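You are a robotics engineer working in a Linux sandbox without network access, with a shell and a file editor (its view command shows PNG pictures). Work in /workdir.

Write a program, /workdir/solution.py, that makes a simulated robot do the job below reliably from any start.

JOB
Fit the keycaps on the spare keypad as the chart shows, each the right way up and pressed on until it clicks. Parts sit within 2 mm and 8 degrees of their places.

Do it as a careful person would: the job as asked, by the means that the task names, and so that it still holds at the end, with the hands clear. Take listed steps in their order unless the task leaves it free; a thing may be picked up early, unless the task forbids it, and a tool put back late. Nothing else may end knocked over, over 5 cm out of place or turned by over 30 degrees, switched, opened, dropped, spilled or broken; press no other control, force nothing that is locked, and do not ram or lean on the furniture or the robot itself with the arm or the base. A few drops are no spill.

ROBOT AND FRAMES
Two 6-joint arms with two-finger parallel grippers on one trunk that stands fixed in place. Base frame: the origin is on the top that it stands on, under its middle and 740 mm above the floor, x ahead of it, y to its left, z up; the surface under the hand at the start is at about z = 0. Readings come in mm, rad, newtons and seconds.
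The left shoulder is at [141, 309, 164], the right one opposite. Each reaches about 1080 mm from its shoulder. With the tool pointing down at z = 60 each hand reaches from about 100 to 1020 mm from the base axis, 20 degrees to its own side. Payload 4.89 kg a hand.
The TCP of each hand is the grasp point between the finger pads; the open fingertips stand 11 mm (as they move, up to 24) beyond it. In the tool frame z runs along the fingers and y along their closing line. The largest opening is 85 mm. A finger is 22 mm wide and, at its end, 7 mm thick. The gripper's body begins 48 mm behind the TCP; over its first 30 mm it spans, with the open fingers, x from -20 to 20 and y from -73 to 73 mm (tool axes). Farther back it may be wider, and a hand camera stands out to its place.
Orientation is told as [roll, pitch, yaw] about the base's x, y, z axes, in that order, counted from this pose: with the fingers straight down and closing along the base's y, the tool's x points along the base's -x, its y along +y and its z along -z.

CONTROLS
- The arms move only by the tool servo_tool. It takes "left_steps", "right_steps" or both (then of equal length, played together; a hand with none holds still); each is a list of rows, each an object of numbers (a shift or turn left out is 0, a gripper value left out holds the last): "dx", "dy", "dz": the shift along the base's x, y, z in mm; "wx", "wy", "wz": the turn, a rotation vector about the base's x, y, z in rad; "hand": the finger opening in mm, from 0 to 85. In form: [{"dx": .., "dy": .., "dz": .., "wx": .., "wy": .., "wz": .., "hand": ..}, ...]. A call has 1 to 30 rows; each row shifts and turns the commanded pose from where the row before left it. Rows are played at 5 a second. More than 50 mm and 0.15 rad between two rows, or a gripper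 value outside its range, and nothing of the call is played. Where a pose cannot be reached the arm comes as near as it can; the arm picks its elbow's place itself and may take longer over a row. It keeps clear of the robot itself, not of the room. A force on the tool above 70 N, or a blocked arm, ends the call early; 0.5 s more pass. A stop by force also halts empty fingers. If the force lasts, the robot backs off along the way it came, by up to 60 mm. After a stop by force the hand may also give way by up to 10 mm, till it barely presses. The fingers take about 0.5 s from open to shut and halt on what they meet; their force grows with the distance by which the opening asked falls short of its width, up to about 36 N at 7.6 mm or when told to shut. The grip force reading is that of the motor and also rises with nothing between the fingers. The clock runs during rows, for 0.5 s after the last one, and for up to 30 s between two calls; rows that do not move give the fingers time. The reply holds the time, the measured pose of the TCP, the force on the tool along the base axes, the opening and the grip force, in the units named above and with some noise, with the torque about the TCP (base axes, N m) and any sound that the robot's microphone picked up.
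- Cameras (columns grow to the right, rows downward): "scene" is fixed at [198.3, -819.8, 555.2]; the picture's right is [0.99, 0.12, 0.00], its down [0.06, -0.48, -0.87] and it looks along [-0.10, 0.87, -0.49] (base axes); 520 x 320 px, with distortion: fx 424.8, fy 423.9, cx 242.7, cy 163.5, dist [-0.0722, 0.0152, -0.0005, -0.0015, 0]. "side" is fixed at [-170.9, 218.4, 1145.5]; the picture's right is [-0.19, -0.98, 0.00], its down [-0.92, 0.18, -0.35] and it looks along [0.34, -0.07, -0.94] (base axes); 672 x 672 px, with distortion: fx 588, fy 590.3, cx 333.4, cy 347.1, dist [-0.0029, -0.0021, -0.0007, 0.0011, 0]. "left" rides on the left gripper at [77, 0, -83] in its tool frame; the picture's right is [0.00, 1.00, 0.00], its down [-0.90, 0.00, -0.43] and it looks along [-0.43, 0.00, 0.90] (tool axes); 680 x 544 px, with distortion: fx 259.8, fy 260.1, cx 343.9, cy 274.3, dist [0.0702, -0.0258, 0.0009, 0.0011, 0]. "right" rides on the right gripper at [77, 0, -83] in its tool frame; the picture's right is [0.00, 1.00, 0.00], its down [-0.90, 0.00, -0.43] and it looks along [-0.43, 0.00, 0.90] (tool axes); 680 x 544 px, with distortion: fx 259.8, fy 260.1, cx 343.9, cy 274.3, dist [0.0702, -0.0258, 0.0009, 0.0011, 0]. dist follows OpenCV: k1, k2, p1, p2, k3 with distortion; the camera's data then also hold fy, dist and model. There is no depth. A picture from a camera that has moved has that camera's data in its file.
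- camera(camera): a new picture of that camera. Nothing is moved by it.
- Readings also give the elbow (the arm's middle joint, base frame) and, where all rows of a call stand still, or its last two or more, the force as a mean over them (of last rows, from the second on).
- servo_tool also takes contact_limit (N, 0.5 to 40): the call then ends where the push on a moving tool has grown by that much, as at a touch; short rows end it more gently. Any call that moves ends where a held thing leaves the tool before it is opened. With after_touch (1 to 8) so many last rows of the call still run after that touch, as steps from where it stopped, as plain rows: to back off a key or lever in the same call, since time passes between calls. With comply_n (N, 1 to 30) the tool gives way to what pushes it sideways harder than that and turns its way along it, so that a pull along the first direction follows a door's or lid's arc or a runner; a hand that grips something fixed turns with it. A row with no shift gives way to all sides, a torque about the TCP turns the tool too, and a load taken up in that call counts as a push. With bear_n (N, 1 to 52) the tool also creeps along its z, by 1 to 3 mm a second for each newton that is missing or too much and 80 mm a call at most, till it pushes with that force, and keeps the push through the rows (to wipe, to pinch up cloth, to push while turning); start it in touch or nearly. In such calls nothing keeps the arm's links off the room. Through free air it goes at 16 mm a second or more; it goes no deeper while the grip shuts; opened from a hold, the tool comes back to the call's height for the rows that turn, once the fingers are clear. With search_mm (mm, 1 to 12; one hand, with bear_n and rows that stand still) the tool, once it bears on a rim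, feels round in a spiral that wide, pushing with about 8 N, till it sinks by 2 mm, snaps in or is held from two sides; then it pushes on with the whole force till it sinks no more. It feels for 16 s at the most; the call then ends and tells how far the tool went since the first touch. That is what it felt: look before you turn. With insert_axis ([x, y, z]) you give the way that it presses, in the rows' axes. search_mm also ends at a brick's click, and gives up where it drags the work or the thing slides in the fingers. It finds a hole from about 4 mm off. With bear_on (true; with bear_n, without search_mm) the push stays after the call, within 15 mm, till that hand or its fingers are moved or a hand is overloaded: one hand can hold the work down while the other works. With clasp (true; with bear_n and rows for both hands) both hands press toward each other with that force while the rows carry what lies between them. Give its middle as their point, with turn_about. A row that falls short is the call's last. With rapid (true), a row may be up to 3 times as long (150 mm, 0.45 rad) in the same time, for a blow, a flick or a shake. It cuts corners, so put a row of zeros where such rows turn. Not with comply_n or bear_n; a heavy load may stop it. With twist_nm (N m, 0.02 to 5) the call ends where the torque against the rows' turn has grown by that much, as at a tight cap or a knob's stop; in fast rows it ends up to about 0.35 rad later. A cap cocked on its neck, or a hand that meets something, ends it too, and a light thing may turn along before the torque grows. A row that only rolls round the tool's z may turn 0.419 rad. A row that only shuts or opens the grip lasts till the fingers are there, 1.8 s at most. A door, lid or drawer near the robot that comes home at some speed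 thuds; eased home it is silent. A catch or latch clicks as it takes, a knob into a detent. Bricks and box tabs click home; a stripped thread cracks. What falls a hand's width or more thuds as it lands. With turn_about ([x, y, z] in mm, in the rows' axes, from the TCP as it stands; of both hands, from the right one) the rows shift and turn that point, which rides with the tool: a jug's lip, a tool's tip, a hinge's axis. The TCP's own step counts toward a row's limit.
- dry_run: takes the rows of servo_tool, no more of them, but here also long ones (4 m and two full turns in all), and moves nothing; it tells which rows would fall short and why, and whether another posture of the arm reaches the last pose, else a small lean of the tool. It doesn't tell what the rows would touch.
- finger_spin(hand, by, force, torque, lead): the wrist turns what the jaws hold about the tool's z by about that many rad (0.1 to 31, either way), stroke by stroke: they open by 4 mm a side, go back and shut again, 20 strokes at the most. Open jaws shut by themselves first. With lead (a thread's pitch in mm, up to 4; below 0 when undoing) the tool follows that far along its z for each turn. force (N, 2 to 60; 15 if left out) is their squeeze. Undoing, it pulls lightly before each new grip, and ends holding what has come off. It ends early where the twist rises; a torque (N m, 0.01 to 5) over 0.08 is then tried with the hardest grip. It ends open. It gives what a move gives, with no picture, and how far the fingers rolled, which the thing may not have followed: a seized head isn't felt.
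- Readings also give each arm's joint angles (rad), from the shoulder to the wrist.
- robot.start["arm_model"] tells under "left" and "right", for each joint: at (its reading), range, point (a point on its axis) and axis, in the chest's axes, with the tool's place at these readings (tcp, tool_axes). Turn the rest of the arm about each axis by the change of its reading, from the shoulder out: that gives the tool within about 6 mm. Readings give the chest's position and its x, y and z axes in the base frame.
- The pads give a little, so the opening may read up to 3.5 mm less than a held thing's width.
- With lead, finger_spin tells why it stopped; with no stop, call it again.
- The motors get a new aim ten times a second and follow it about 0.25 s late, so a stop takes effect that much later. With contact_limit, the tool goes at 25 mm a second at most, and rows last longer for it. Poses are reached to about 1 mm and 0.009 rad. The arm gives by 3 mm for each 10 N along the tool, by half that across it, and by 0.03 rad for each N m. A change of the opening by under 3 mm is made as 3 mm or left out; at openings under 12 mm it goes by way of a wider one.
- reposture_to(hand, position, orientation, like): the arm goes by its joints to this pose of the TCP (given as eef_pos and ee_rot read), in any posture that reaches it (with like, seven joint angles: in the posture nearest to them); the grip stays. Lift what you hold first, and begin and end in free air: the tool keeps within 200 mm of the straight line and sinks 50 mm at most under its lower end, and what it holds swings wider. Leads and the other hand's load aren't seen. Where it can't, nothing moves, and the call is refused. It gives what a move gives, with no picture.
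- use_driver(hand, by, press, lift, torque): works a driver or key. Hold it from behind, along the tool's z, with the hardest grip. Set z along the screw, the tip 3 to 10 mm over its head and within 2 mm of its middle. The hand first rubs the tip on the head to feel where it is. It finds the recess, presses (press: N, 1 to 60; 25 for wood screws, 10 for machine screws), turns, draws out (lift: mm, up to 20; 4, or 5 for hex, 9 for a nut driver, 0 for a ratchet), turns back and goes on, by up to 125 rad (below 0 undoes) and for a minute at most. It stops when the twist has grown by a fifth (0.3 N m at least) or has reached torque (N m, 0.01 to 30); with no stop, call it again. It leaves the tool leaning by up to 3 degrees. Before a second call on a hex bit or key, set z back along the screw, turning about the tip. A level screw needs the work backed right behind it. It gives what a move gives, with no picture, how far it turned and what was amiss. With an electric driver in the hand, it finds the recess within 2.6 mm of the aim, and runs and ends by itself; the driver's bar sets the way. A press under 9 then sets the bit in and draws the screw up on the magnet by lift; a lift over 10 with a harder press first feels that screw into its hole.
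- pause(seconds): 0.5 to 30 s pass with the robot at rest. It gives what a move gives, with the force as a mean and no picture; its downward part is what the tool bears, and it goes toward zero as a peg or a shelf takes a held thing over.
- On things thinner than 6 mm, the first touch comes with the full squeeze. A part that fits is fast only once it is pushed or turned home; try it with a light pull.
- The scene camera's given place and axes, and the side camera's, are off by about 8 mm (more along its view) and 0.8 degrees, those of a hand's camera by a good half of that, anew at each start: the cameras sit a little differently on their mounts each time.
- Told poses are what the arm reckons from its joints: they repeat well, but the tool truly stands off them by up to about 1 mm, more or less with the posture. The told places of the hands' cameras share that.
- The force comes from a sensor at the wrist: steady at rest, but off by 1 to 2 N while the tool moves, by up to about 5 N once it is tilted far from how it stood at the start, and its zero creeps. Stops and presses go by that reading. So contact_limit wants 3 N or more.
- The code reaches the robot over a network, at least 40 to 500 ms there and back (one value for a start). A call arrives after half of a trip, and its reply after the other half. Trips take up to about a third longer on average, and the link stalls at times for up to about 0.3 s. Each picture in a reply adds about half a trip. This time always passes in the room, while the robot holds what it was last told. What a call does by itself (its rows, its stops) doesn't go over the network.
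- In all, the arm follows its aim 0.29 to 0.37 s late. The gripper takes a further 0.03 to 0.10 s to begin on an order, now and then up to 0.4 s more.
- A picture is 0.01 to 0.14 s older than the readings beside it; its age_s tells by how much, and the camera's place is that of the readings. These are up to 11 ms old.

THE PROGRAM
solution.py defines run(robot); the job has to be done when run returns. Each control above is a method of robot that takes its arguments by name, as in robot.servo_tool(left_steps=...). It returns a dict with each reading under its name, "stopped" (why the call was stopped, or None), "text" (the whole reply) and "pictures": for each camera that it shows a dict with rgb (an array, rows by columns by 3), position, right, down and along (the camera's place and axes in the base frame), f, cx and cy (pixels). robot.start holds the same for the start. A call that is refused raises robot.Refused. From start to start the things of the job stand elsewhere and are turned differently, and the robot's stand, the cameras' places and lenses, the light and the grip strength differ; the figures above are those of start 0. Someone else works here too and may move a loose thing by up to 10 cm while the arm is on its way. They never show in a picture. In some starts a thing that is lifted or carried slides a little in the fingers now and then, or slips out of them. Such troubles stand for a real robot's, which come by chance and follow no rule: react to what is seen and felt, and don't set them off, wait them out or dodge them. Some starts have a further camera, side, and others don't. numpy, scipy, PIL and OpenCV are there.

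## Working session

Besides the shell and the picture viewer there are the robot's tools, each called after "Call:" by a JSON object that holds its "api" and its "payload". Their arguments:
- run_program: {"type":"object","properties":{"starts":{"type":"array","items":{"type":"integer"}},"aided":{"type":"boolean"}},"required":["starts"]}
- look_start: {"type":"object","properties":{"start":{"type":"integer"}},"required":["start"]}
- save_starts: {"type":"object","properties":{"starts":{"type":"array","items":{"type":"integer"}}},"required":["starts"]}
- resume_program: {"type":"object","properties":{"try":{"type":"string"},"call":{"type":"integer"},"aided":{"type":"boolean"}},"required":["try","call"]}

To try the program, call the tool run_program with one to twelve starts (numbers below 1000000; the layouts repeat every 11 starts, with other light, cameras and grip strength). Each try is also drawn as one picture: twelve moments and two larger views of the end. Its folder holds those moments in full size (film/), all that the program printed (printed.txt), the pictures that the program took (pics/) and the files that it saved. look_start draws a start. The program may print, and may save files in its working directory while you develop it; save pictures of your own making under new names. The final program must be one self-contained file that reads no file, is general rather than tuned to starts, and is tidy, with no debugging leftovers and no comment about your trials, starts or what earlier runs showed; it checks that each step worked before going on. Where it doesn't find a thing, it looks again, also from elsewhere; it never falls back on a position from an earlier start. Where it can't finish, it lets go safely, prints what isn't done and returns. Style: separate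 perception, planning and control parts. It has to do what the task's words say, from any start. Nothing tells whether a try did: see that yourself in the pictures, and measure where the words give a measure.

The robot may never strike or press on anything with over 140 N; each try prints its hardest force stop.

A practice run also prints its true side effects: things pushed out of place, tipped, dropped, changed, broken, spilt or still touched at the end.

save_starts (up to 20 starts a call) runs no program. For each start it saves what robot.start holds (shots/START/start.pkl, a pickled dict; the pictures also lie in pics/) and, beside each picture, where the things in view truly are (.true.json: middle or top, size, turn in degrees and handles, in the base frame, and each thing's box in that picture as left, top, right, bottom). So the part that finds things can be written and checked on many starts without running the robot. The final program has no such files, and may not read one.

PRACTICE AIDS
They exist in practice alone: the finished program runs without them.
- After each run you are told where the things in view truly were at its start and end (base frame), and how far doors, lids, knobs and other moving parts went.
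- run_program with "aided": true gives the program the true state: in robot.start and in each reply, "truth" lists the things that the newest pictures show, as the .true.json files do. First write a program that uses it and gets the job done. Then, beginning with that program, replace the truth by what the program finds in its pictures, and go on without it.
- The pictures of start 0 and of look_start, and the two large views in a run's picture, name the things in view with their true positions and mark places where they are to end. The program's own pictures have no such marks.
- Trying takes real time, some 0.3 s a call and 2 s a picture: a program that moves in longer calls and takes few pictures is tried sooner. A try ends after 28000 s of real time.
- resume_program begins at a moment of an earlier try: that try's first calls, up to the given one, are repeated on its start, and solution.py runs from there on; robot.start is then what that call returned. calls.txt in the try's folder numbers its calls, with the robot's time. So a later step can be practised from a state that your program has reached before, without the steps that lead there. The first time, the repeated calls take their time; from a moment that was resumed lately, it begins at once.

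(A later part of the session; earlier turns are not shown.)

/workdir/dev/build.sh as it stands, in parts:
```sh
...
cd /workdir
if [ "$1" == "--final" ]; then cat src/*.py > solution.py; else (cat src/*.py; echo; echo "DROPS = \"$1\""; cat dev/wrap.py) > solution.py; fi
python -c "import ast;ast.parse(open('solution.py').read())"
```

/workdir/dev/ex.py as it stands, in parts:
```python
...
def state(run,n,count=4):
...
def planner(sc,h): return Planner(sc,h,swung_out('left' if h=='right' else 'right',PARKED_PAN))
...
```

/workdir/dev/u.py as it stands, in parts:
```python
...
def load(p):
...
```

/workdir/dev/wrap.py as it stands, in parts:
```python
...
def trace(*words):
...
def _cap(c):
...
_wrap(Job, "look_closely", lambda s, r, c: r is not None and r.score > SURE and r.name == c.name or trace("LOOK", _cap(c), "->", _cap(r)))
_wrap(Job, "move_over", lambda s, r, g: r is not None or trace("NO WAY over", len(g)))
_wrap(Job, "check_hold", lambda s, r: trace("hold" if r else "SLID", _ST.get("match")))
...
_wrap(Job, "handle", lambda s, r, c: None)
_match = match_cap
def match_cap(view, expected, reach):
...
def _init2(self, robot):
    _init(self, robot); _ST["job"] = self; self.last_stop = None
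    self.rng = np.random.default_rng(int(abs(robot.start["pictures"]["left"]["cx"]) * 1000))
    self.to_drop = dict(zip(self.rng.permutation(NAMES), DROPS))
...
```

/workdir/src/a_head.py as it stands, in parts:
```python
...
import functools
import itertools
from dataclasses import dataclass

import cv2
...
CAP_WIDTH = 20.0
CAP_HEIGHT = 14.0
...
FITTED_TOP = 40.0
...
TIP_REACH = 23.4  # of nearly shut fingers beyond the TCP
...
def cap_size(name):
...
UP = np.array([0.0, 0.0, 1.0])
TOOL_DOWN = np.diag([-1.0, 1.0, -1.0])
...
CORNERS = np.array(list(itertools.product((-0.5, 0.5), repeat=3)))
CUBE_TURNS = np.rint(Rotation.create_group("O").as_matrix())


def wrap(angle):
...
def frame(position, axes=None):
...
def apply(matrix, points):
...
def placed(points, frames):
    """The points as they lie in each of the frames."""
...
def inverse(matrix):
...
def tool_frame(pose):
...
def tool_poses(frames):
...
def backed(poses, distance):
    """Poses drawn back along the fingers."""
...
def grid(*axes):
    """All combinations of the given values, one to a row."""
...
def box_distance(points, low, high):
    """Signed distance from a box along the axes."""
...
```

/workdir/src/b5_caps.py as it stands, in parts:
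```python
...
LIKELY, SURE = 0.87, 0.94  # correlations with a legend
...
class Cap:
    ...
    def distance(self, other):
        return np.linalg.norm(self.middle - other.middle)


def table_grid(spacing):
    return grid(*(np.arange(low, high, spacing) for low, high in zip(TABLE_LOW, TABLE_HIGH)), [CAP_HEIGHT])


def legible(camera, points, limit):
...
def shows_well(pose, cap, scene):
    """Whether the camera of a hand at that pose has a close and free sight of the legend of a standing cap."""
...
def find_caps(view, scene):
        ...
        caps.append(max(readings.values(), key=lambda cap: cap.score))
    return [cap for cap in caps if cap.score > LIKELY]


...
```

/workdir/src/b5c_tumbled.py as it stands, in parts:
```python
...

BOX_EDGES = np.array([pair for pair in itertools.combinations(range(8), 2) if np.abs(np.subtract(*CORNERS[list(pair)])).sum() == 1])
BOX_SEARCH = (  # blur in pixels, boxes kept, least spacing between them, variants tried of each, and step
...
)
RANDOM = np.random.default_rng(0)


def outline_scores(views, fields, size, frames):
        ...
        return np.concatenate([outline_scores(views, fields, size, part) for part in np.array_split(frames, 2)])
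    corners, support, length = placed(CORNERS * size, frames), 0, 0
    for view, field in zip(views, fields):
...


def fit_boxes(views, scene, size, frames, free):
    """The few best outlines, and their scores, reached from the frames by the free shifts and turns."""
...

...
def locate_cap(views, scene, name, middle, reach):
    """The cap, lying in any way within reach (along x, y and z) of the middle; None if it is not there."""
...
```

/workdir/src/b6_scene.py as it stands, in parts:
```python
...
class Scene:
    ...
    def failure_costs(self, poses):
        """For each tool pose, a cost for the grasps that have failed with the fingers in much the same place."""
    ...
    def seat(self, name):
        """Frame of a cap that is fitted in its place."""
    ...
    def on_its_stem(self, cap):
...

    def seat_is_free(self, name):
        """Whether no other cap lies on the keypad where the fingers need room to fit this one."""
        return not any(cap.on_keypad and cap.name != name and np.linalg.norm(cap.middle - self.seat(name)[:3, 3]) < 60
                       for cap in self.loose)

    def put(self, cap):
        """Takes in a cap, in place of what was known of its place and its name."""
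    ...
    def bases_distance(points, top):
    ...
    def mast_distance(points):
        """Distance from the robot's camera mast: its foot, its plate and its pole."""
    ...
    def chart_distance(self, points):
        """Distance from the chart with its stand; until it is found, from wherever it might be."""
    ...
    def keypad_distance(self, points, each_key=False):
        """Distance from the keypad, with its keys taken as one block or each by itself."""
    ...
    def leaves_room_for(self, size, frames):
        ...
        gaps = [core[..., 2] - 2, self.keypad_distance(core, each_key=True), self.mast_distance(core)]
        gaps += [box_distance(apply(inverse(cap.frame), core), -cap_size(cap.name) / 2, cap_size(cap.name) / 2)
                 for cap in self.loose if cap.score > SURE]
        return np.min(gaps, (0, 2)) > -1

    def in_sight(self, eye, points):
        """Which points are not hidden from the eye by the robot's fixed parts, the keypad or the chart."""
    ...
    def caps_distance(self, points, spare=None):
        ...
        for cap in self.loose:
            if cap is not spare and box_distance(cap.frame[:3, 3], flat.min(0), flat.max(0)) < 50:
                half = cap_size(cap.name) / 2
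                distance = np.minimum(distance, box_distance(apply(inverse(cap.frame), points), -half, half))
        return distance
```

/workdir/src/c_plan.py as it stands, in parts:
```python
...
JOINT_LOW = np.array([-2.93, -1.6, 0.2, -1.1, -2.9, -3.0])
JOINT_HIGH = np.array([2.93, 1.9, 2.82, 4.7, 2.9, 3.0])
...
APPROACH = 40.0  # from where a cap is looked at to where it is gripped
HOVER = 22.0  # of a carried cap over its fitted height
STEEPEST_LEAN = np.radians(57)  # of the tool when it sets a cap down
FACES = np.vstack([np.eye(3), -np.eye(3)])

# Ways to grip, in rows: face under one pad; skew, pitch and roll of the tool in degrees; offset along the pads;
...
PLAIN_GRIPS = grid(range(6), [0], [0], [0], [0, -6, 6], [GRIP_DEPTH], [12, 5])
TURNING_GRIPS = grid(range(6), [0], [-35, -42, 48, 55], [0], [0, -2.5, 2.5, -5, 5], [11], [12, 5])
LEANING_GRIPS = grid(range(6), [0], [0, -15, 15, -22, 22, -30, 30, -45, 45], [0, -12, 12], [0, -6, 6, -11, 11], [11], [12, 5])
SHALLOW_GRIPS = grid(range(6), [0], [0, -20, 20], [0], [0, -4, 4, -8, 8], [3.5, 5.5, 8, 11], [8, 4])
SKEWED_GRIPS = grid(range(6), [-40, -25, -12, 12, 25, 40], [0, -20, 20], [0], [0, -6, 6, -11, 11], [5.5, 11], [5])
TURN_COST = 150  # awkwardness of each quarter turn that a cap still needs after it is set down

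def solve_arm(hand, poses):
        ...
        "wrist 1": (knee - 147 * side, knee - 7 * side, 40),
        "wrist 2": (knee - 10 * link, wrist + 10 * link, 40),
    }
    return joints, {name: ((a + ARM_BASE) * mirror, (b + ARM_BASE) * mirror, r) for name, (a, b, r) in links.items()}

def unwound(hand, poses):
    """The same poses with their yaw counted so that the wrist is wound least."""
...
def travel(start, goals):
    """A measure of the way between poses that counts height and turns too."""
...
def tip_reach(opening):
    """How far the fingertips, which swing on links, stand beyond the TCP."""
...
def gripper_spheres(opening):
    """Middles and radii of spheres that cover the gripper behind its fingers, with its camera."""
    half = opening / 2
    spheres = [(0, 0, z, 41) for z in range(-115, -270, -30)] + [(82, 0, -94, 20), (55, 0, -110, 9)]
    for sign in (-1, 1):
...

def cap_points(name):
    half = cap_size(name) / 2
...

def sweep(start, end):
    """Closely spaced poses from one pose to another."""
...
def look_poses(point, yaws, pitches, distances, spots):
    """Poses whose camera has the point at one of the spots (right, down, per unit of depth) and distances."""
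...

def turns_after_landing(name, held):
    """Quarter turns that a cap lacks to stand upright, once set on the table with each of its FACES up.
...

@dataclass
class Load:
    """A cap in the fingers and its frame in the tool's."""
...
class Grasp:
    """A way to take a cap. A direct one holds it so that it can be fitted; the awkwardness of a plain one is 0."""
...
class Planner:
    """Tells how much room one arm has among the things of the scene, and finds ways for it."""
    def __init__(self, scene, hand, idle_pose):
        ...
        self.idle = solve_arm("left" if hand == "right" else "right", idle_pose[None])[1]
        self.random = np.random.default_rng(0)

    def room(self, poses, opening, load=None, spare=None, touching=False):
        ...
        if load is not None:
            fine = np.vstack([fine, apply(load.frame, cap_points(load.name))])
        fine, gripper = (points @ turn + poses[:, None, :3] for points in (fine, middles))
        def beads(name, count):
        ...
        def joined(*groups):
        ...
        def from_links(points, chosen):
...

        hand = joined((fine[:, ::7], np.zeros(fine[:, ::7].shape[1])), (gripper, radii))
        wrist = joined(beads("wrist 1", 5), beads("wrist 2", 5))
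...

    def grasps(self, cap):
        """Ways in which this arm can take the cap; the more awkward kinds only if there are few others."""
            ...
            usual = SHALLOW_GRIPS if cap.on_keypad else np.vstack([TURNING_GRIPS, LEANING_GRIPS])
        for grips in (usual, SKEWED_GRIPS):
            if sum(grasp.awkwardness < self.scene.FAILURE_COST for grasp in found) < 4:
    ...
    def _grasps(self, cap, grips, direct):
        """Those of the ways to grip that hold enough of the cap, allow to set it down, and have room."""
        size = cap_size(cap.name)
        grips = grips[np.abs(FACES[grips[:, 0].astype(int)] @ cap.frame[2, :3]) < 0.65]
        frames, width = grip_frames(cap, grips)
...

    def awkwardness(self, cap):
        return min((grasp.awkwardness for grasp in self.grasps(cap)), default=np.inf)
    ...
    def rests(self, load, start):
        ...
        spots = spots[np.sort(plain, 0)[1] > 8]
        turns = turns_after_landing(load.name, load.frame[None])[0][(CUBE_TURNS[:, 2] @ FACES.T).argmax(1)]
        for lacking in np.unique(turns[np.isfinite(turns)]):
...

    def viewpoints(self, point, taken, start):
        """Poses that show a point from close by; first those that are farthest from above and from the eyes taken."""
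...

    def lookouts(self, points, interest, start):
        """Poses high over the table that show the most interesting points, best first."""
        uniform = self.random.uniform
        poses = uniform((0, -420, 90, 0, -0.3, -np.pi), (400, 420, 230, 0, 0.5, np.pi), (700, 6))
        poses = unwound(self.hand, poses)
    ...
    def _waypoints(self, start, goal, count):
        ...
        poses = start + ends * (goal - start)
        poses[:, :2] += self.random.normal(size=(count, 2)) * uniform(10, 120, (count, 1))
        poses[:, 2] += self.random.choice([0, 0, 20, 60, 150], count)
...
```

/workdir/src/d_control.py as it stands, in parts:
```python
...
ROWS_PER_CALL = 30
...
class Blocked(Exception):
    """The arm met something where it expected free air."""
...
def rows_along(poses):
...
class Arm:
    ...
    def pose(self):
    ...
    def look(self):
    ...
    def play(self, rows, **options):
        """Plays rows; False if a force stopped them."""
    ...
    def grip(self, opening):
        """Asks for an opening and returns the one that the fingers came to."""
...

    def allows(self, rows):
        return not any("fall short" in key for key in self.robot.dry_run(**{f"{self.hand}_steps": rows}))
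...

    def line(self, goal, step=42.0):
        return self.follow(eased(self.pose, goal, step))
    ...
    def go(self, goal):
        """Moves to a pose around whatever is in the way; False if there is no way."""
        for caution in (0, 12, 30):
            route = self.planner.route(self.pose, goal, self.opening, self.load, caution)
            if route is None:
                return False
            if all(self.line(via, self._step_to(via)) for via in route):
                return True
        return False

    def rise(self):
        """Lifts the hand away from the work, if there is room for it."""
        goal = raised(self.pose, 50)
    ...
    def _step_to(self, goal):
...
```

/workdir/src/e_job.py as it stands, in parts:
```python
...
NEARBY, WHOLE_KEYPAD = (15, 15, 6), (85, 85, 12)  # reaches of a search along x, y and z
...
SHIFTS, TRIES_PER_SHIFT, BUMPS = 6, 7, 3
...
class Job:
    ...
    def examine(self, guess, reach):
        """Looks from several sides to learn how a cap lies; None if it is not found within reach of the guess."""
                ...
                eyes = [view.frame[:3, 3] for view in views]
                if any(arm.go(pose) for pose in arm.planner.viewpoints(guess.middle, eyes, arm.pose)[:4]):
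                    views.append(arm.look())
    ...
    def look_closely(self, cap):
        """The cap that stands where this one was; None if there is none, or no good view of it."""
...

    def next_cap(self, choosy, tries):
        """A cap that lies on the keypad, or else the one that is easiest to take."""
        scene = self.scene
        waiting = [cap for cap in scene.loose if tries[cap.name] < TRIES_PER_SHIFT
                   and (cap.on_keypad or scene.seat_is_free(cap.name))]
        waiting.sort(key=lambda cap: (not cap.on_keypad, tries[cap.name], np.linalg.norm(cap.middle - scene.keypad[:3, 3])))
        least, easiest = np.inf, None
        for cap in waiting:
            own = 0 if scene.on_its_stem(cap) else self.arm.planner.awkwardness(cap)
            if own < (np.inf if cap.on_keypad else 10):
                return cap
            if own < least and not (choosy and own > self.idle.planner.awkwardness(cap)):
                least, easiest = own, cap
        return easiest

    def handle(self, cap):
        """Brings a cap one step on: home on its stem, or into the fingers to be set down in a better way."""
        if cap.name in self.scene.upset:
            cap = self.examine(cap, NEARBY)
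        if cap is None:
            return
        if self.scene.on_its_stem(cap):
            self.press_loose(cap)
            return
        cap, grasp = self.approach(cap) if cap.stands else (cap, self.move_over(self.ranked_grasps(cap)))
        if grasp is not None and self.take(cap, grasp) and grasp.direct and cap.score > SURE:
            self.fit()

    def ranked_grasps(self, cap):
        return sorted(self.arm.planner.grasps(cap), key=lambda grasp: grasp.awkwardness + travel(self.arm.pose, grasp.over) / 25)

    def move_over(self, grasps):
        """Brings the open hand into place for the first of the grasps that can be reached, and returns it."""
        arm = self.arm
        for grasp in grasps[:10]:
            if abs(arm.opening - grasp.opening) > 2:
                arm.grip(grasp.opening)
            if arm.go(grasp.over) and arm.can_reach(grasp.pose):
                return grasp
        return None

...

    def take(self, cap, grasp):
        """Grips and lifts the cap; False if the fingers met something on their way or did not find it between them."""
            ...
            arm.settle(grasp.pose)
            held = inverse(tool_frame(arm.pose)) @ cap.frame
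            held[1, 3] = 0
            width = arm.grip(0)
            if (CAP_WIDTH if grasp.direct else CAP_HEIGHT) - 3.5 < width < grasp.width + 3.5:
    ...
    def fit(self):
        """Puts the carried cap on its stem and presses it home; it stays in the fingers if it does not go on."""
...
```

```bash
cd /workdir; python - <<'EOF'
def sub(path, old, new, count=1):
    s = open(path).read()
    assert s.count(old) >= 1, (path, old)
    open(path, "w").write(s.replace(old, new, count))
def between(path, a, b, new):
    s = open(path).read(); i, j = s.index(a), s.index(b, s.index(a))
    open(path, "w").write(s[:i] + new + s[j:])
P = "src/c_plan.py"
sub("src/a_head.py", "import itertools\n", "import itertools\nimport re\n")
sub("src/a_head.py", 'CUBE_TURNS = np.rint(Rotation.create_group("O").as_matrix())\n', 'CUBE_TURNS = np.rint(Rotation.create_group("O").as_matrix())\nRANDOM = np.random.default_rng(0)\n')
sub("src/b5c_tumbled.py", "RANDOM = np.random.default_rng(0)\n", "")
sub("src/b5c_tumbled.py", "BOX_EDGES = np.array([pair for pair in itertools.combinations(range(8), 2) if np.abs(np.subtract(*CORNERS[list(pair)])).sum() == 1])",
    "BOX_EDGES = np.array([(i, j) for i, j in itertools.combinations(range(8), 2) if np.abs(CORNERS[i] - CORNERS[j]).sum() == 1])")
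between("src/b5c_tumbled.py", "    corners, support, length = placed", "def fit_boxes", '''    corners, support, length, witnesses = placed(CORNERS * size, frames), 0, 1e-6, 0
    for view, field in zip(views, fields):
        within = in_free_field(view.frame, frames[:, :3, 3])
        eye = np.einsum("ni,nij->nj", view.frame[:3, 3] - frames[:, :3, 3], frames[:, :3, :3])
        shown = ((eye * (np.abs(eye) > size / 2))[:, None] * CORNERS[BOX_EDGES].sum(1) > 0).any(-1) & within[:, None]
        ends = (view.project(corners) @ [1, 1j]).astype(np.complex64)[:, BOX_EDGES]
        span = ends[..., 1] - ends[..., 0]
        pixels = ends[..., :1] + span[..., None] * np.float32([0.125, 0.375, 0.625, 0.875]) + (0.5 + 0.5j)
        rows, columns = (np.clip(part, 0, limit - 1).astype(int) for part, limit in zip((pixels.imag, pixels.real), field.shape))
        support -= (shown * (field[rows, columns].mean(-1) * span.conj() ** 2).real / (np.abs(span) + 1e-3)).sum(1)
        length += (shown * np.abs(span)).sum(1)
        witnesses += within
    return support / length * witnesses / (witnesses + 1) * (len(views) + 1) / len(views)


''')
sub("src/b5_caps.py", "    return [cap for cap in caps if cap.score > LIKELY]", "    return [cap for cap in caps if cap.score > LIKELY and scene.keypad_distance(cap.middle) > 5]")
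between("src/b6_scene.py", "    def seat_is_free", "    def put(", '''    def seat_is_free(self, name):
        """Whether no cap lies on the keypad where the fingers need room to fit this one."""
        outline = apply(self.seat(name), CORNERS * cap_size(name))
        return not any(cap.on_keypad and cap.gap(outline).min() < 14 for cap in self.loose)

''')
between("src/b6_scene.py", "        gaps += [box_distance(apply(inverse(cap.frame), core)", "        return np.min(gaps, (0, 2))", "        gaps += [cap.gap(core) for cap in self.loose if cap.score > SURE]\n")
sub("src/b6_scene.py", '''                half = cap_size(cap.name) / 2
                distance = np.minimum(distance, box_distance(apply(inverse(cap.frame), points), -half, half))
''', '''                distance = np.minimum(distance, cap.gap(points))
''')
sub("src/b6_scene.py", "box_distance(cap.frame[:3, 3], flat.min(0), flat.max(0)) < 50", "box_distance(cap.middle, flat.min(0), flat.max(0)) < 70")
sub("src/b5_caps.py", '''        return np.linalg.norm(self.middle - other.middle)
''', '''        return np.linalg.norm(self.middle - other.middle)

    def gap(self, points):
        """Distance of points from the cap's surface."""
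        half = cap_size(self.name) / 2
        return box_distance(apply(inverse(self.frame), points), -half, half)
''')

# ---- planner
sub(P, "STEEPEST_LEAN = np.radians(57)  # of the tool when it sets a cap down\n", "STEEPEST_LEAN = np.radians(57)  # of the tool when it sets a cap down\nGROUND_CLEARANCE = 12.0  # of the gripper's body\n")
sub(P, "TURNING_GRIPS = grid(range(6), [0], [-35, -42, 48, 55], [0], [0, -2.5, 2.5, -5, 5], [11], [12, 5])", "TURNING_GRIPS = grid(range(6), [0], [-37, -45, 45, 53], [0], [0, -2.5, 2.5, -5, 5], [11], [12, 5])")
between(P, "SKEWED_GRIPS = ", "TURN_COST", "ODD_GRIPS = RANDOM.uniform((0, -35, -45, -30, -12, 3, 4), (6, 35, 45, 30, 12, 13, 6), (4000, 7))\n")
sub(P, '''        "wrist 2": (knee - 10 * link, wrist + 10 * link, 40),
''', '''        "wrist 2": (knee - 10 * link, wrist + 10 * link, 40),
        "wrist 3": (wrist - 23 * tool_z, wrist + 67 * tool_z, 41),
''')
sub(P, "spheres = [(0, 0, z, 41) for z in range(-115, -270, -30)] + [(82, 0, -94, 20), (55, 0, -110, 9)]", "spheres = [(0, 0, -115, 41), (0, 0, -145, 41), (82, 0, -94, 20), (55, 0, -110, 9)]")
between(P, "def cap_points", "def sweep", '''def cap_points(name, spacing):
    half = cap_size(name) / 2
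    return grid(*(np.linspace(-h, h, 1 + int(np.ceil(2 * h / spacing))) for h in half))


''')
between(P, "def turns_after_landing", "@dataclass\nclass Load", '''def turns_after_landing(name, held, margin):
    """Quarter turns that a cap lacks to stand upright, once set on the table with each of its FACES up.

    There is a row for each frame of the cap in the tool's; a landing that the hand has no room for counts as infinite.
    """
    heights = np.abs(FACES) @ cap_size(name) / 2
    ups = held[:, :3, :3] @ FACES.T
    middles, radii = gripper_spheres(32)
    points = np.vstack([middles, grid([-11, 11], [-20, 20], [TIP_REACH])])
    clear = (points - held[:, None, :3, 3]) @ ups + heights > np.r_[radii + GROUND_CLEARANCE, np.zeros(4)][:, None] + margin
    turns = np.where(heights > CAP_WIDTH, 3, 1 - FACES[:, 2])
    return np.where(clear.all(1) & (-ups[:, 2] > np.cos(STEEPEST_LEAN)), turns, np.inf)


def squeezed(held):
    """Frames of a cap in the tool's, once the pads have centred it and turned its nearest faces flat against them."""
    across = np.abs(held[:, 1, :3]).argmax(1)[:, None] == np.arange(3)
    left, _, right = np.linalg.svd(held[:, :3, :3] * (across[:, None] == np.array([[False], [True], [False]])))
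    result = held.copy()
    result[:, :3, :3], result[:, 1, 3] = left @ right, 0
    return result


def grip_frames(cap, grips):
    """Tool frames for rows of ways to grip a cap, and the cap's width and area between the pads."""
    face, skew, pitch, roll, offset, depth, spare = grips.T
    size, normal = cap_size(cap.name), FACES[face.astype(int)] @ cap.frame[:3, :3].T
    heading = np.arctan2(-normal[:, 0], normal[:, 1]) + np.radians(skew)
    upright = Rotation.from_euler("ZX", np.column_stack([heading, np.arcsin(np.clip(normal[:, 2], -1, 1))]))
    along, _, above = upright.as_matrix().transpose(2, 0, 1)
    _, breadth, height = (np.abs(upright.inv().as_matrix() @ cap.frame[:3, :3]) @ size).T
    axes = (upright * Rotation.from_euler("YX", np.radians(np.column_stack([pitch, roll])))).as_matrix() @ TOOL_DOWN
    tips = cap.middle + offset[:, None] * along + (height / 2 - depth)[:, None] * above
    dip = 11 * np.abs(axes[:, 2, 0]) + (breadth + spare + 15) / 2 * np.abs(axes[:, 2, 1])
    tips[:, 2] = np.maximum(tips[:, 2], dip + 2.5)
    x, y, z = ((apply(cap.frame, cap_points(cap.name, 2)) - tips[:, None]) @ axes).transpose(2, 0, 1)
    between = (np.abs(x) < 11.5) & (z < 0)
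    low, high = (y * between).min(1), (y * between).max(1)
    width = np.maximum(high - low, 10)
    frames = np.tile(np.eye(4), (len(grips), 1, 1))
    frames[:, :3, :3] = axes
    frames[:, :3, 3] = tips + (low + high)[:, None] / 2 * axes[:, :, 1] - tip_reach(width)[:, None] * axes[:, :, 2]
    return frames, width, between.mean(1) * size.prod() / width


''')
sub(P, "        self.random = np.random.default_rng(0)\n", "        self.refused = np.zeros((0, 6))\n\n    def avoid(self, pose):\n        \"\"\"Keeps away from a pose that the arm could not be brought to.\"\"\"\n        self.refused = np.vstack([self.refused, pose])\n")
s = open(P).read().replace("        uniform = self.random.uniform\n", "").replace("self.random.", "RANDOM.").replace("= uniform(", "= RANDOM.uniform(").replace("* uniform(", "* RANDOM.uniform(")
open(P, "w").write(s)
sub(P, "cap_points(load.name))", "cap_points(load.name, 12))")
between(P, "        hand = joined((fine[:, ::7]", "    def grasps(self, cap):", '''        fingers = fine[:, ::7]
        hand = joined((fingers, np.zeros(fingers.shape[1])), (gripper, radii))
        wrist = joined(beads("wrist 1", 5), beads("wrist 2", 5), beads("wrist 3", 4))
        limbs = joined(wrist, beads("forearm", 10), beads("elbow", 3), beads("upper arm", 9))
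        whole = joined(hand, limbs)
        own = [links[name] for name in ("column", "shoulder", "upper arm")]
        scene = self.scene
        gaps = [
            300 * np.minimum(joints - JOINT_LOW, JOINT_HIGH - joints),
            travel(poses[:, None], self.refused) - 20,
            from_links(hand[0], own) - hand[1] - 26,
            from_links(wrist[0], own) - wrist[1] - 40,
            from_links(whole[0], self.idle.values()) - whole[1] - 25,
            scene.bases_distance(hand[0], 100) - hand[1] - 18,
            scene.mast_distance(whole[0]) - whole[1] - 5,
            scene.chart_distance(limbs[0]) - limbs[1] - 34,
            scene.chart_distance(gripper) - radii - 12,
            scene.chart_distance(fingers) - 4,
            scene.keypad_distance(gripper) - radii - 5,
            gripper[..., 2] - radii - GROUND_CLEARANCE,
        ]
        room = np.min([gap.min(1, initial=np.inf) for gap in gaps], 0)
        low = fine[..., 2].min(1) < FITTED_TOP + 2 * CAP_HEIGHT
        if low.any() and not touching:
            each_key = spare is not None and spare.on_keypad
            gaps = [scene.keypad_distance(fine[low], each_key) - 1, scene.caps_distance(fine[low], spare) - 1,
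                    scene.caps_distance(gripper[low], spare) - radii - 3]
            room[low] = np.min([room[low], *(gap.min(1) for gap in gaps)], 0)
        return room

''')
sub(P, "for grips in (usual, SKEWED_GRIPS):", "for grips in (usual, ODD_GRIPS):")
between(P, '''        size = cap_size(cap.name)
        grips = grips[''', "    def awkwardness(self", '''        grips = grips[np.abs(FACES[grips[:, 0].astype(int)] @ cap.frame[2, :3]) < 0.75]
        frames, width, area = grip_frames(cap, grips)
        held = np.linalg.inv(frames) @ cap.frame
        askew = np.degrees(np.arccos(np.minimum(np.abs(held[:, 1, :3]).max(1), 1)))
        turns = turns_after_landing(cap.name, squeezed(held), 2).min(1)
        poses = unwound(self.hand, tool_poses(frames))
        _, _, pitch, _, offset, _, spare = grips.T
        opening = np.ceil(width + spare - 0.1)
        room = np.where((area > 35) & np.isfinite(turns), np.inf, 0)
        for way, openings in ((0, opening), (APPROACH / 2, opening), (APPROACH, opening), (0, np.round(width))):
            for value in np.unique(openings[room > 0]):
                chosen = (openings == value) & (room > 0)
                room[chosen] = np.minimum(room[chosen], self.room(backed(poses[chosen], way), value, spare=cap))
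        awkwardness = (2.5 * askew + np.abs(pitch) + 2 * np.abs(offset) + 8 * (spare < 8) + 6 * (width > CAP_WIDTH + 1)
                       + 3 * np.maximum(5 - room, 0) + np.maximum(75 - area, 0) + self.scene.failure_costs(poses))
        if not direct:
            awkwardness += 40 + TURN_COST * turns * (0.2 if cap.on_keypad else 1)
        return [Grasp(poses[i], width[i], opening[i], awkwardness[i], direct) for i in np.flatnonzero(room > 0)]

    def best_grasp(self, cap, start):
        return min(self.grasps(cap), key=lambda grasp: grasp.awkwardness + travel(start, grasp.over) / 25, default=None)

''')
sub(P, "turns_after_landing(load.name, load.frame[None])[0]", "turns_after_landing(load.name, load.frame[None], 0.5)[0]")
between(P, "    def viewpoints(", "    def lookouts(", '''    def viewpoints(self, point, radius, taken, start):
        """Poses that show the surroundings of a point; first those that are farthest from above and from the eyes taken."""
        poses = look_poses(point, np.arange(12) * np.pi / 6, [-0.55, -0.3, 0, 0.3], [165, 215, 255],
                           [(0, -0.35), (0, -0.65), (-0.6, -0.3), (0.6, -0.3)])
        poses = unwound(self.hand, poses)
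        poses = poses[(self.room(poses, 34) > 5) & (poses[:, 2] > point[2] + 58)]
        cameras = np.array([tool_frame(pose) @ CAMERA_IN_TOOL for pose in poses]).reshape(-1, 4, 4)
        eyes, around = cameras[:, :3, 3], point + radius * grid([-1, 0, 1], [-1, 0, 1], [0])
        rays = np.vstack([eyes, point + UP, *taken]) - point
        lengths = np.linalg.norm(rays, axis=1)
        rays, avoided = np.split(rays / lengths[:, None], [len(eyes)])
        novelty = np.linalg.norm(rays[:, None] - avoided, axis=-1).min(1)
        coverage = np.array([in_free_field(camera, around).mean() for camera in cameras])
        merit = np.minimum(novelty, 0.75) + coverage - lengths[:len(eyes)] / 500 - travel(start, poses) / 3000
        shown = [i for i in np.argsort(-merit) if novelty[i] > 0.2 and rays[i, 2] > 0.6]
        return [poses[i] for i in shown[:60] if self.scene.in_sight(eyes[i], point + [[0, 0, 0], [0, 0, 10]]).all()]

''')

# ---- control
C = "src/d_control.py"
between(C, "    def allows(self, rows):", "    def line(self", '''    def allows(self, poses):
        """Asks the robot whether it would go through the poses, and tells the planner where it would not."""
        reply = self.robot.dry_run(**{f"{self.hand}_steps": rows_along(poses)})
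        short = re.search(r"fall short: rows? (\\d+)", reply["text"])
        if short:
            self.planner.avoid(poses[int(short[1])])
        return not short

    def can_reach(self, goal):
        return self.allows(np.linspace(self.pose, goal, 5))

    def follow(self, poses):
        """Moves through free air; False if the robot would not go all the way."""
        for first in range(0, len(poses) - 1, ROWS_PER_CALL):
            part = poses[first:first + ROWS_PER_CALL + 1]
            if not self.allows(part):
                return False
            if not self.play(rows_along(part)):
                raise Blocked(self.reply["stopped"])
        return True

''')
between(C, "        for caution in (0, 12, 30):", "    def rise(self", '''        for caution in (0, 12, 30):
            route = self.planner.route(self.pose, goal, self.opening, self.load, caution)
            if route is None:
                break
            if all(self.line(via, self._step_to(via)) for via in route):
                return True
        self.planner.avoid(goal)
        return False

''')

# ---- job
J = "src/e_job.py"
sub(J, "viewpoints(guess.middle, eyes, arm.pose)", "viewpoints(guess.middle, reach[0], eyes, arm.pose)")
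between(J, "    def next_cap(", "    def take(", '''    def next_cap(self, choosy, tries):
        """A cap that lies on the keypad, or else the one that is easiest to take, or else one that needs a second look."""
        scene = self.scene
        waiting = [cap for cap in scene.loose if tries[cap.name] < TRIES_PER_SHIFT
                   and (cap.on_keypad or scene.seat_is_free(cap.name))]
        waiting.sort(key=lambda cap: (not cap.on_keypad, tries[cap.name], np.linalg.norm(cap.middle - scene.keypad[:3, 3])))
        least, easiest = np.inf, None
        for cap in waiting:
            own = 0 if scene.on_its_stem(cap) else self.arm.planner.awkwardness(cap)
            if own < (np.inf if cap.on_keypad else 10):
                return cap
            if own < least and not (choosy and own > self.idle.planner.awkwardness(cap)):
                least, easiest = own, cap
        puzzling = (cap for cap in waiting if tries[cap.name] == 0 and self.idle.planner.awkwardness(cap) == np.inf)
        return easiest or next(puzzling, None)

    def handle(self, cap):
        """Brings a cap one step on: home on its stem, or into the fingers to be set down in a better way."""
        if cap.name in self.scene.upset:
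            cap = self.examine(cap, NEARBY)
        if cap is None:
            return
        if self.scene.on_its_stem(cap):
            self.press_loose(cap)
            return
        cap, grasp = self.approach(cap) if cap.stands else (cap, self.move_over(cap))
        if grasp is not None and self.take(cap, grasp) and grasp.direct and cap.score > SURE:
            self.fit()

    def move_over(self, cap):
        """Brings the open hand into place for the best grasp that can be reached, and returns it."""
        arm = self.arm
        for _ in range(6):
            grasp = arm.planner.best_grasp(cap, arm.pose)
            if grasp is None:
                break
            if abs(arm.opening - grasp.opening) > 2:
                arm.grip(grasp.opening)
            if arm.go(grasp.over) and arm.can_reach(grasp.pose):
                return grasp
        return None

    def approach(self, cap):
        """Moves over a standing cap, finding it anew from close by; returns it and the grasp, or None for either."""
        grasp = self.arm.planner.best_grasp(cap, self.arm.pose)
        if grasp is not None and shows_well(grasp.over, cap, self.scene):
            self.move_over(cap)
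        for _ in range(3):
            cap = self.look_closely(cap)
            seen_from = self.arm.pose
            grasp = cap and self.move_over(cap)
            if grasp is None or travel(seen_from, grasp.over) < 25 or not shows_well(grasp.over, cap, self.scene):
                break
        return cap, grasp

''')
sub(J, '''            held = inverse(tool_frame(arm.pose)) @ cap.frame
            held[1, 3] = 0
''', '''            held = squeezed(inverse(tool_frame(arm.pose)) @ cap.frame[None])[0]
''')
sub("dev/wrap.py", 'trace("NO WAY over", len(g))', 'trace("NO WAY over", _cap(g))')
sub("dev/wrap.py", '_match = match_cap', '''_avoid = Planner.avoid
def _avoid2(self, pose):
    _avoid(self, pose); trace("REFUSED", pose[:3], np.degrees(pose[3:]))
Planner.avoid = _avoid2
_match = match_cap''')
sub("dev/wrap.py", 'int(abs(robot.start["pictures"]["left"]["cx"]) * 1000)', 'int(robot.start["pictures"]["left"]["rgb"].astype(int).sum())')
EOF
export OMP_NUM_THREADS=1; python -c "
import sys; sys.path.insert(0,'dev')
import sol"; (timeout 570 python tmp/f.py > tmp/f.txt 2>&1 & sleep 3; cat > tmp/o.py <<'EOF'
from m import *
sc,V,d=state('016_start57',338,4); cases.append((sc,[c for c in sc.loose if c.name=='9'][0]))
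sc,V,d=state('016_start56',189,6); c=locate_cap(V,sc,'6',d['guess'][1],d['guess'][2]); print(c and c.middle)
if c: sc.loose.append(c); cases.append((sc,c))
for sc,c in cases:
    for h in('left','right'):
        t=time.time(); P=planner(sc,h); G=P.grasps(c); g=min(G,key=lambda g:g.awkwardness,default=None)
        print(h,len(G),g and (round(g.awkwardness),np.degrees(g.pose[3:]).round(),g.width.round(1)),round(time.time()-t,1))
EOF
cd tmp; timeout 500 python o.py; wait; cat f.txt)
```

```text
[97.31 50.83 31.74]
left 100 (182, array([ -5.,   2., 110.]), np.float64(22.7)) 3.6
right 107 (176, array([ -0.,  -8., 119.]), np.float64(25.9)) 3.4
left 35 (157, array([  1.,   4., -55.]), np.float64(16.4)) 2.3
right 39 (157, array([  1.,   4., -55.]), np.float64(16.4)) 2.3
left 0 None 1.6
right 0 None 1.6
left 52 (81, array([ 1., 20., 88.]), np.float64(20.0)) 0.4
right 52 (81, array([ 1., 20., 88.]), np.float64(20.0)) 0.4
/009_start2 2 ['7:70/55', '5:70/78', '6:79/79', '2:89/inf'] 14.4
/009_start5 5 ['8:72/107', '2:96/74', '9:143/143'] 12.3
010_start10 10 ['8:80/98', '6:60/60'] 10.8
010_start11 0 ['8:55/85', '2:144/74'] 12.2
010_start12 1 ['3:70/55'] 11.1
010_start14 3 ['3:58/85', 'CLR:55/55'] 13.9
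010_start15 4 ['6:62/55', 'CLR:119/119'] 9.4
010_start17 6 ['1:55/70', '2:70/62'] 12.1
010_start18 7 [] 9.6
010_start19 8 [] 10.8
/010_start9 9 ['8:55/62', '3:75/96', '00:90/90'] 12.1
```

```bash
cd /workdir && cat dev/build.sh && wc -l src/* && cat dev/wrap.py
```

```text
#!/bin/bash
# usage: build.sh DROPS   (practice build)  |  build.sh --final
cd /workdir
if [ "$1" == "--final" ]; then cat src/*.py > solution.py; else (cat src/*.py; echo; echo "DROPS = \"$1\""; cat dev/wrap.py) > solution.py; fi
python -c "import ast;ast.parse(open('solution.py').read())"
  172 src/a_head.py
  115 src/b1_view.py
   55 src/b2_legends.py
   87 src/b3_keypad.py
   46 src/b4_chart.py
  120 src/b5_caps.py
  107 src/b5c_tumbled.py
  128 src/b6_scene.py
  413 src/c_plan.py
  153 src/d_control.py
  391 src/e_job.py
 1787 total


# ======== practice only: tracing and deliberate drops ========
import pickle as _pickle, time as _time, traceback as _tb
_ST = {"job": None, "n": 0}
def trace(*words):
    np.set_printoptions(precision=1, suppress=True, linewidth=200)
    job = _ST["job"]
    with open("trace.txt", "a") as file:
        print("%4d %s" % (_ST["n"], job.arm.hand[0] if job else ""), *words, file=file)
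def _cap(c):
    return "None" if c is None else "%s(%.2f) %s tilt %d" % (c.name, c.score, c.middle, np.degrees(np.arccos(np.clip(c.frame[2, 2], -1, 1))))
def _wrap(cls, name, after):
    inner = getattr(cls, name)
    def outer(self, *a, **k):
        try:
            r = inner(self, *a, **k)
        except (Dropped, Blocked, Failure) as e:
            if not getattr(e, "told", 0):
                e.told = 1
                trace("!!", type(e).__name__, "in", name, e, self.arm.pose)
            raise
        after(self, r, *a, **k)
        return r
    setattr(cls, name, outer)
_wrap(Job, "take", lambda s, r, c, g: trace("take" if r else "TAKE FAILED", _cap(c), "rpy", np.degrees(g.pose[3:]), "direct" if g.direct else "INDIRECT", round(g.awkwardness), "w", round(s.arm.opening, 1), round(g.width, 1), "" if r else s.last_stop))
_wrap(Job, "set_down", lambda s, r: trace("SET DOWN", _cap(s.scene.loose[-1]), "rpy", np.degrees(s.arm.pose[3:])))
def _exam(s, r, g, reach):
    trace("EXAMINE", g.name, g.middle, reach, "->", _cap(r))
    _pickle.dump((s.scene, s.arm.hand, s.arm.mount, s.arm.pose), open("scene_%04d.pkl" % _ST["n"], "wb")) if 0 else None
    _pickle.dump(dict(keypad=s.scene.keypad, chart=s.scene.chart, cells=s.scene.cells, fitted=s.scene.fitted, loose=[(c.name, c.frame, c.score) for c in s.scene.loose],
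                      failed=s.scene.failed_grasps, hand=s.arm.hand, mount=s.arm.mount, pose=s.arm.pose, guess=(g.name, g.middle, reach)), open("scene_%04d.pkl" % _ST["n"], "wb"))
_wrap(Job, "examine", _exam)
_wrap(Job, "search_table", lambda s, r, n: trace("SEARCHED table", n, s.scene.last_places[n], [_cap(c) for c in s.scene.loose if c.name == n]))
_wrap(Job, "survey", lambda s, r: trace("survey unseen", sorted(s.scene.unseen)))
_wrap(Job, "look_closely", lambda s, r, c: r is not None and r.score > SURE and r.name == c.name or trace("LOOK", _cap(c), "->", _cap(r)))
_wrap(Job, "move_over", lambda s, r, g: r is not None or trace("NO WAY over", _cap(g)))
_wrap(Job, "check_hold", lambda s, r: trace("hold" if r else "SLID", _ST.get("match")))
_wrap(Job, "insert", lambda s, r: r or trace("NOT INSERTED"))
_wrap(Job, "press", lambda s, r, n: trace("press" if n in s.scene.fitted else "PRESS FAILED", n, _ST.pop("push", None)))
_wrap(Job, "inspect", lambda s, r: trace("inspect" if r else "INSPECT FAILED", sorted(s.scene.missing), "worst", min(_ST.get("sits", [0]))))
_wrap(Job, "change_arms", lambda s, r: trace("change arms; missing", sorted(s.scene.missing), "unseen", sorted(s.scene.unseen)))
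_wrap(Job, "calibrate", lambda s, r, f: trace("cal", s.arm.keypad[:2, 3], np.degrees(yaw_of(s.arm.keypad)).round(1)))
_wrap(Job, "fit", lambda s, r: None)
_wrap(Job, "handle", lambda s, r, c: None)
_avoid = Planner.avoid
def _avoid2(self, pose):
    _avoid(self, pose); trace("REFUSED", pose[:3], np.degrees(pose[3:]))
Planner.avoid = _avoid2
_match = match_cap
def match_cap(view, expected, reach):
    seen = _match(view, expected, reach)
    _ST["match"] = (round(float(seen.score), 2), round(float(seen.distance(expected)), 1))
    if reach == 2: _ST.setdefault("sits", []).append(_ST["match"])
    return seen
_push = Arm.push
def _push2(self, force):
    z = self.pose[2] - FITTED_TOP - TIP_REACH
    _push(self, force)
    _ST.setdefault("push", []).append((round(float(z), 1), float(self.reading("contact_force")[2]), self.reply.get("heard")))
Arm.push = _push2
_play = Arm.play
def _play2(self, rows, **o):
    try:
        return _play(self, rows, **o)
    finally:
        if self.reply.get("stopped"): _ST["job"].last_stop = (self.reply["stopped"][:60], self.pose[:3].round(1).tolist())
Arm.play = _play2
class _Count:
    def __init__(self, robot): self._r = robot
    def __getattr__(self, k):
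        v = getattr(self._r, k)
        if k in ("servo_tool", "camera", "dry_run", "pause"):
            def f(*a, **kw):
                _ST["n"] += 1
                return v(*a, **kw)
            return f
        return v
_init = Job.__init__
def _init2(self, robot):
    _init(self, robot); _ST["job"] = self; self.last_stop = None
    self.rng = np.random.default_rng(int(robot.start["pictures"]["left"]["rgb"].astype(int).sum()))
    self.to_drop = dict(zip(self.rng.permutation(NAMES), DROPS))
Job.__init__ = _init2
_fit = Job.fit
def _fit2(self):
    arm, scene, rng = self.arm, self.scene, self.rng
    action = self.to_drop.pop(arm.load.name, None)
    if action is None: return _fit(self)
    name = arm.load.name
    for _ in range(80):
        if action == "K":
            p = scene.keypad[:2, 3] + rng.uniform(-58, 58, 2)
            goal = make_pose(*p, 80, arm.pose[5] + rng.uniform(-.7, .7) if rng.random() < .5 else np.round(arm.pose[5] / np.pi * 2) * np.pi / 2)
        elif action == "P":
            goal = arm.pose + rng.uniform(0.1, 1) * (self.over_seat(HOVER) - arm.pose); p = goal[:2]
        else:
            p = arm.pose[:2] + rng.normal(size=2) * 70
            if scene.keypad_distance(np.r_[p, 7][None])[0] < 10: continue
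            goal = make_pose(*p, rng.uniform(80, 110), arm.pose[5], rng.choice([.6, .8]), rng.choice([0, 0, .3]))
        if arm.planner.room(goal, 40, arm.load)[0] > 3 and arm.go(goal): break
    load, arm.load = arm.load, None
    v = rng.normal(size=2) * rng.choice([0, 7])
    if arm.planner.room(goal + np.r_[3 * v, 0, 0, 0, 0], 40)[0] < 3: v *= 0
    arm.play([{"dx": v[0], "dy": v[1]}, {"dx": v[0], "dy": v[1], "hand": arm.opening + 14}, {"dx": v[0], "dy": v[1]}, {}])
    arm.grip(0); arm.load = load
    trace("DELIBERATE DROP", action, name, arm.pose[:3])
    e = Dropped("deliberate"); e.told = 1
    raise e
Job.fit = _fit2
_run = run
def run(robot):
    _run(_Count(robot))
    trace("end", _ST["job"].arm.reply["clock"], "missing", sorted(_ST["job"].scene.missing))
```

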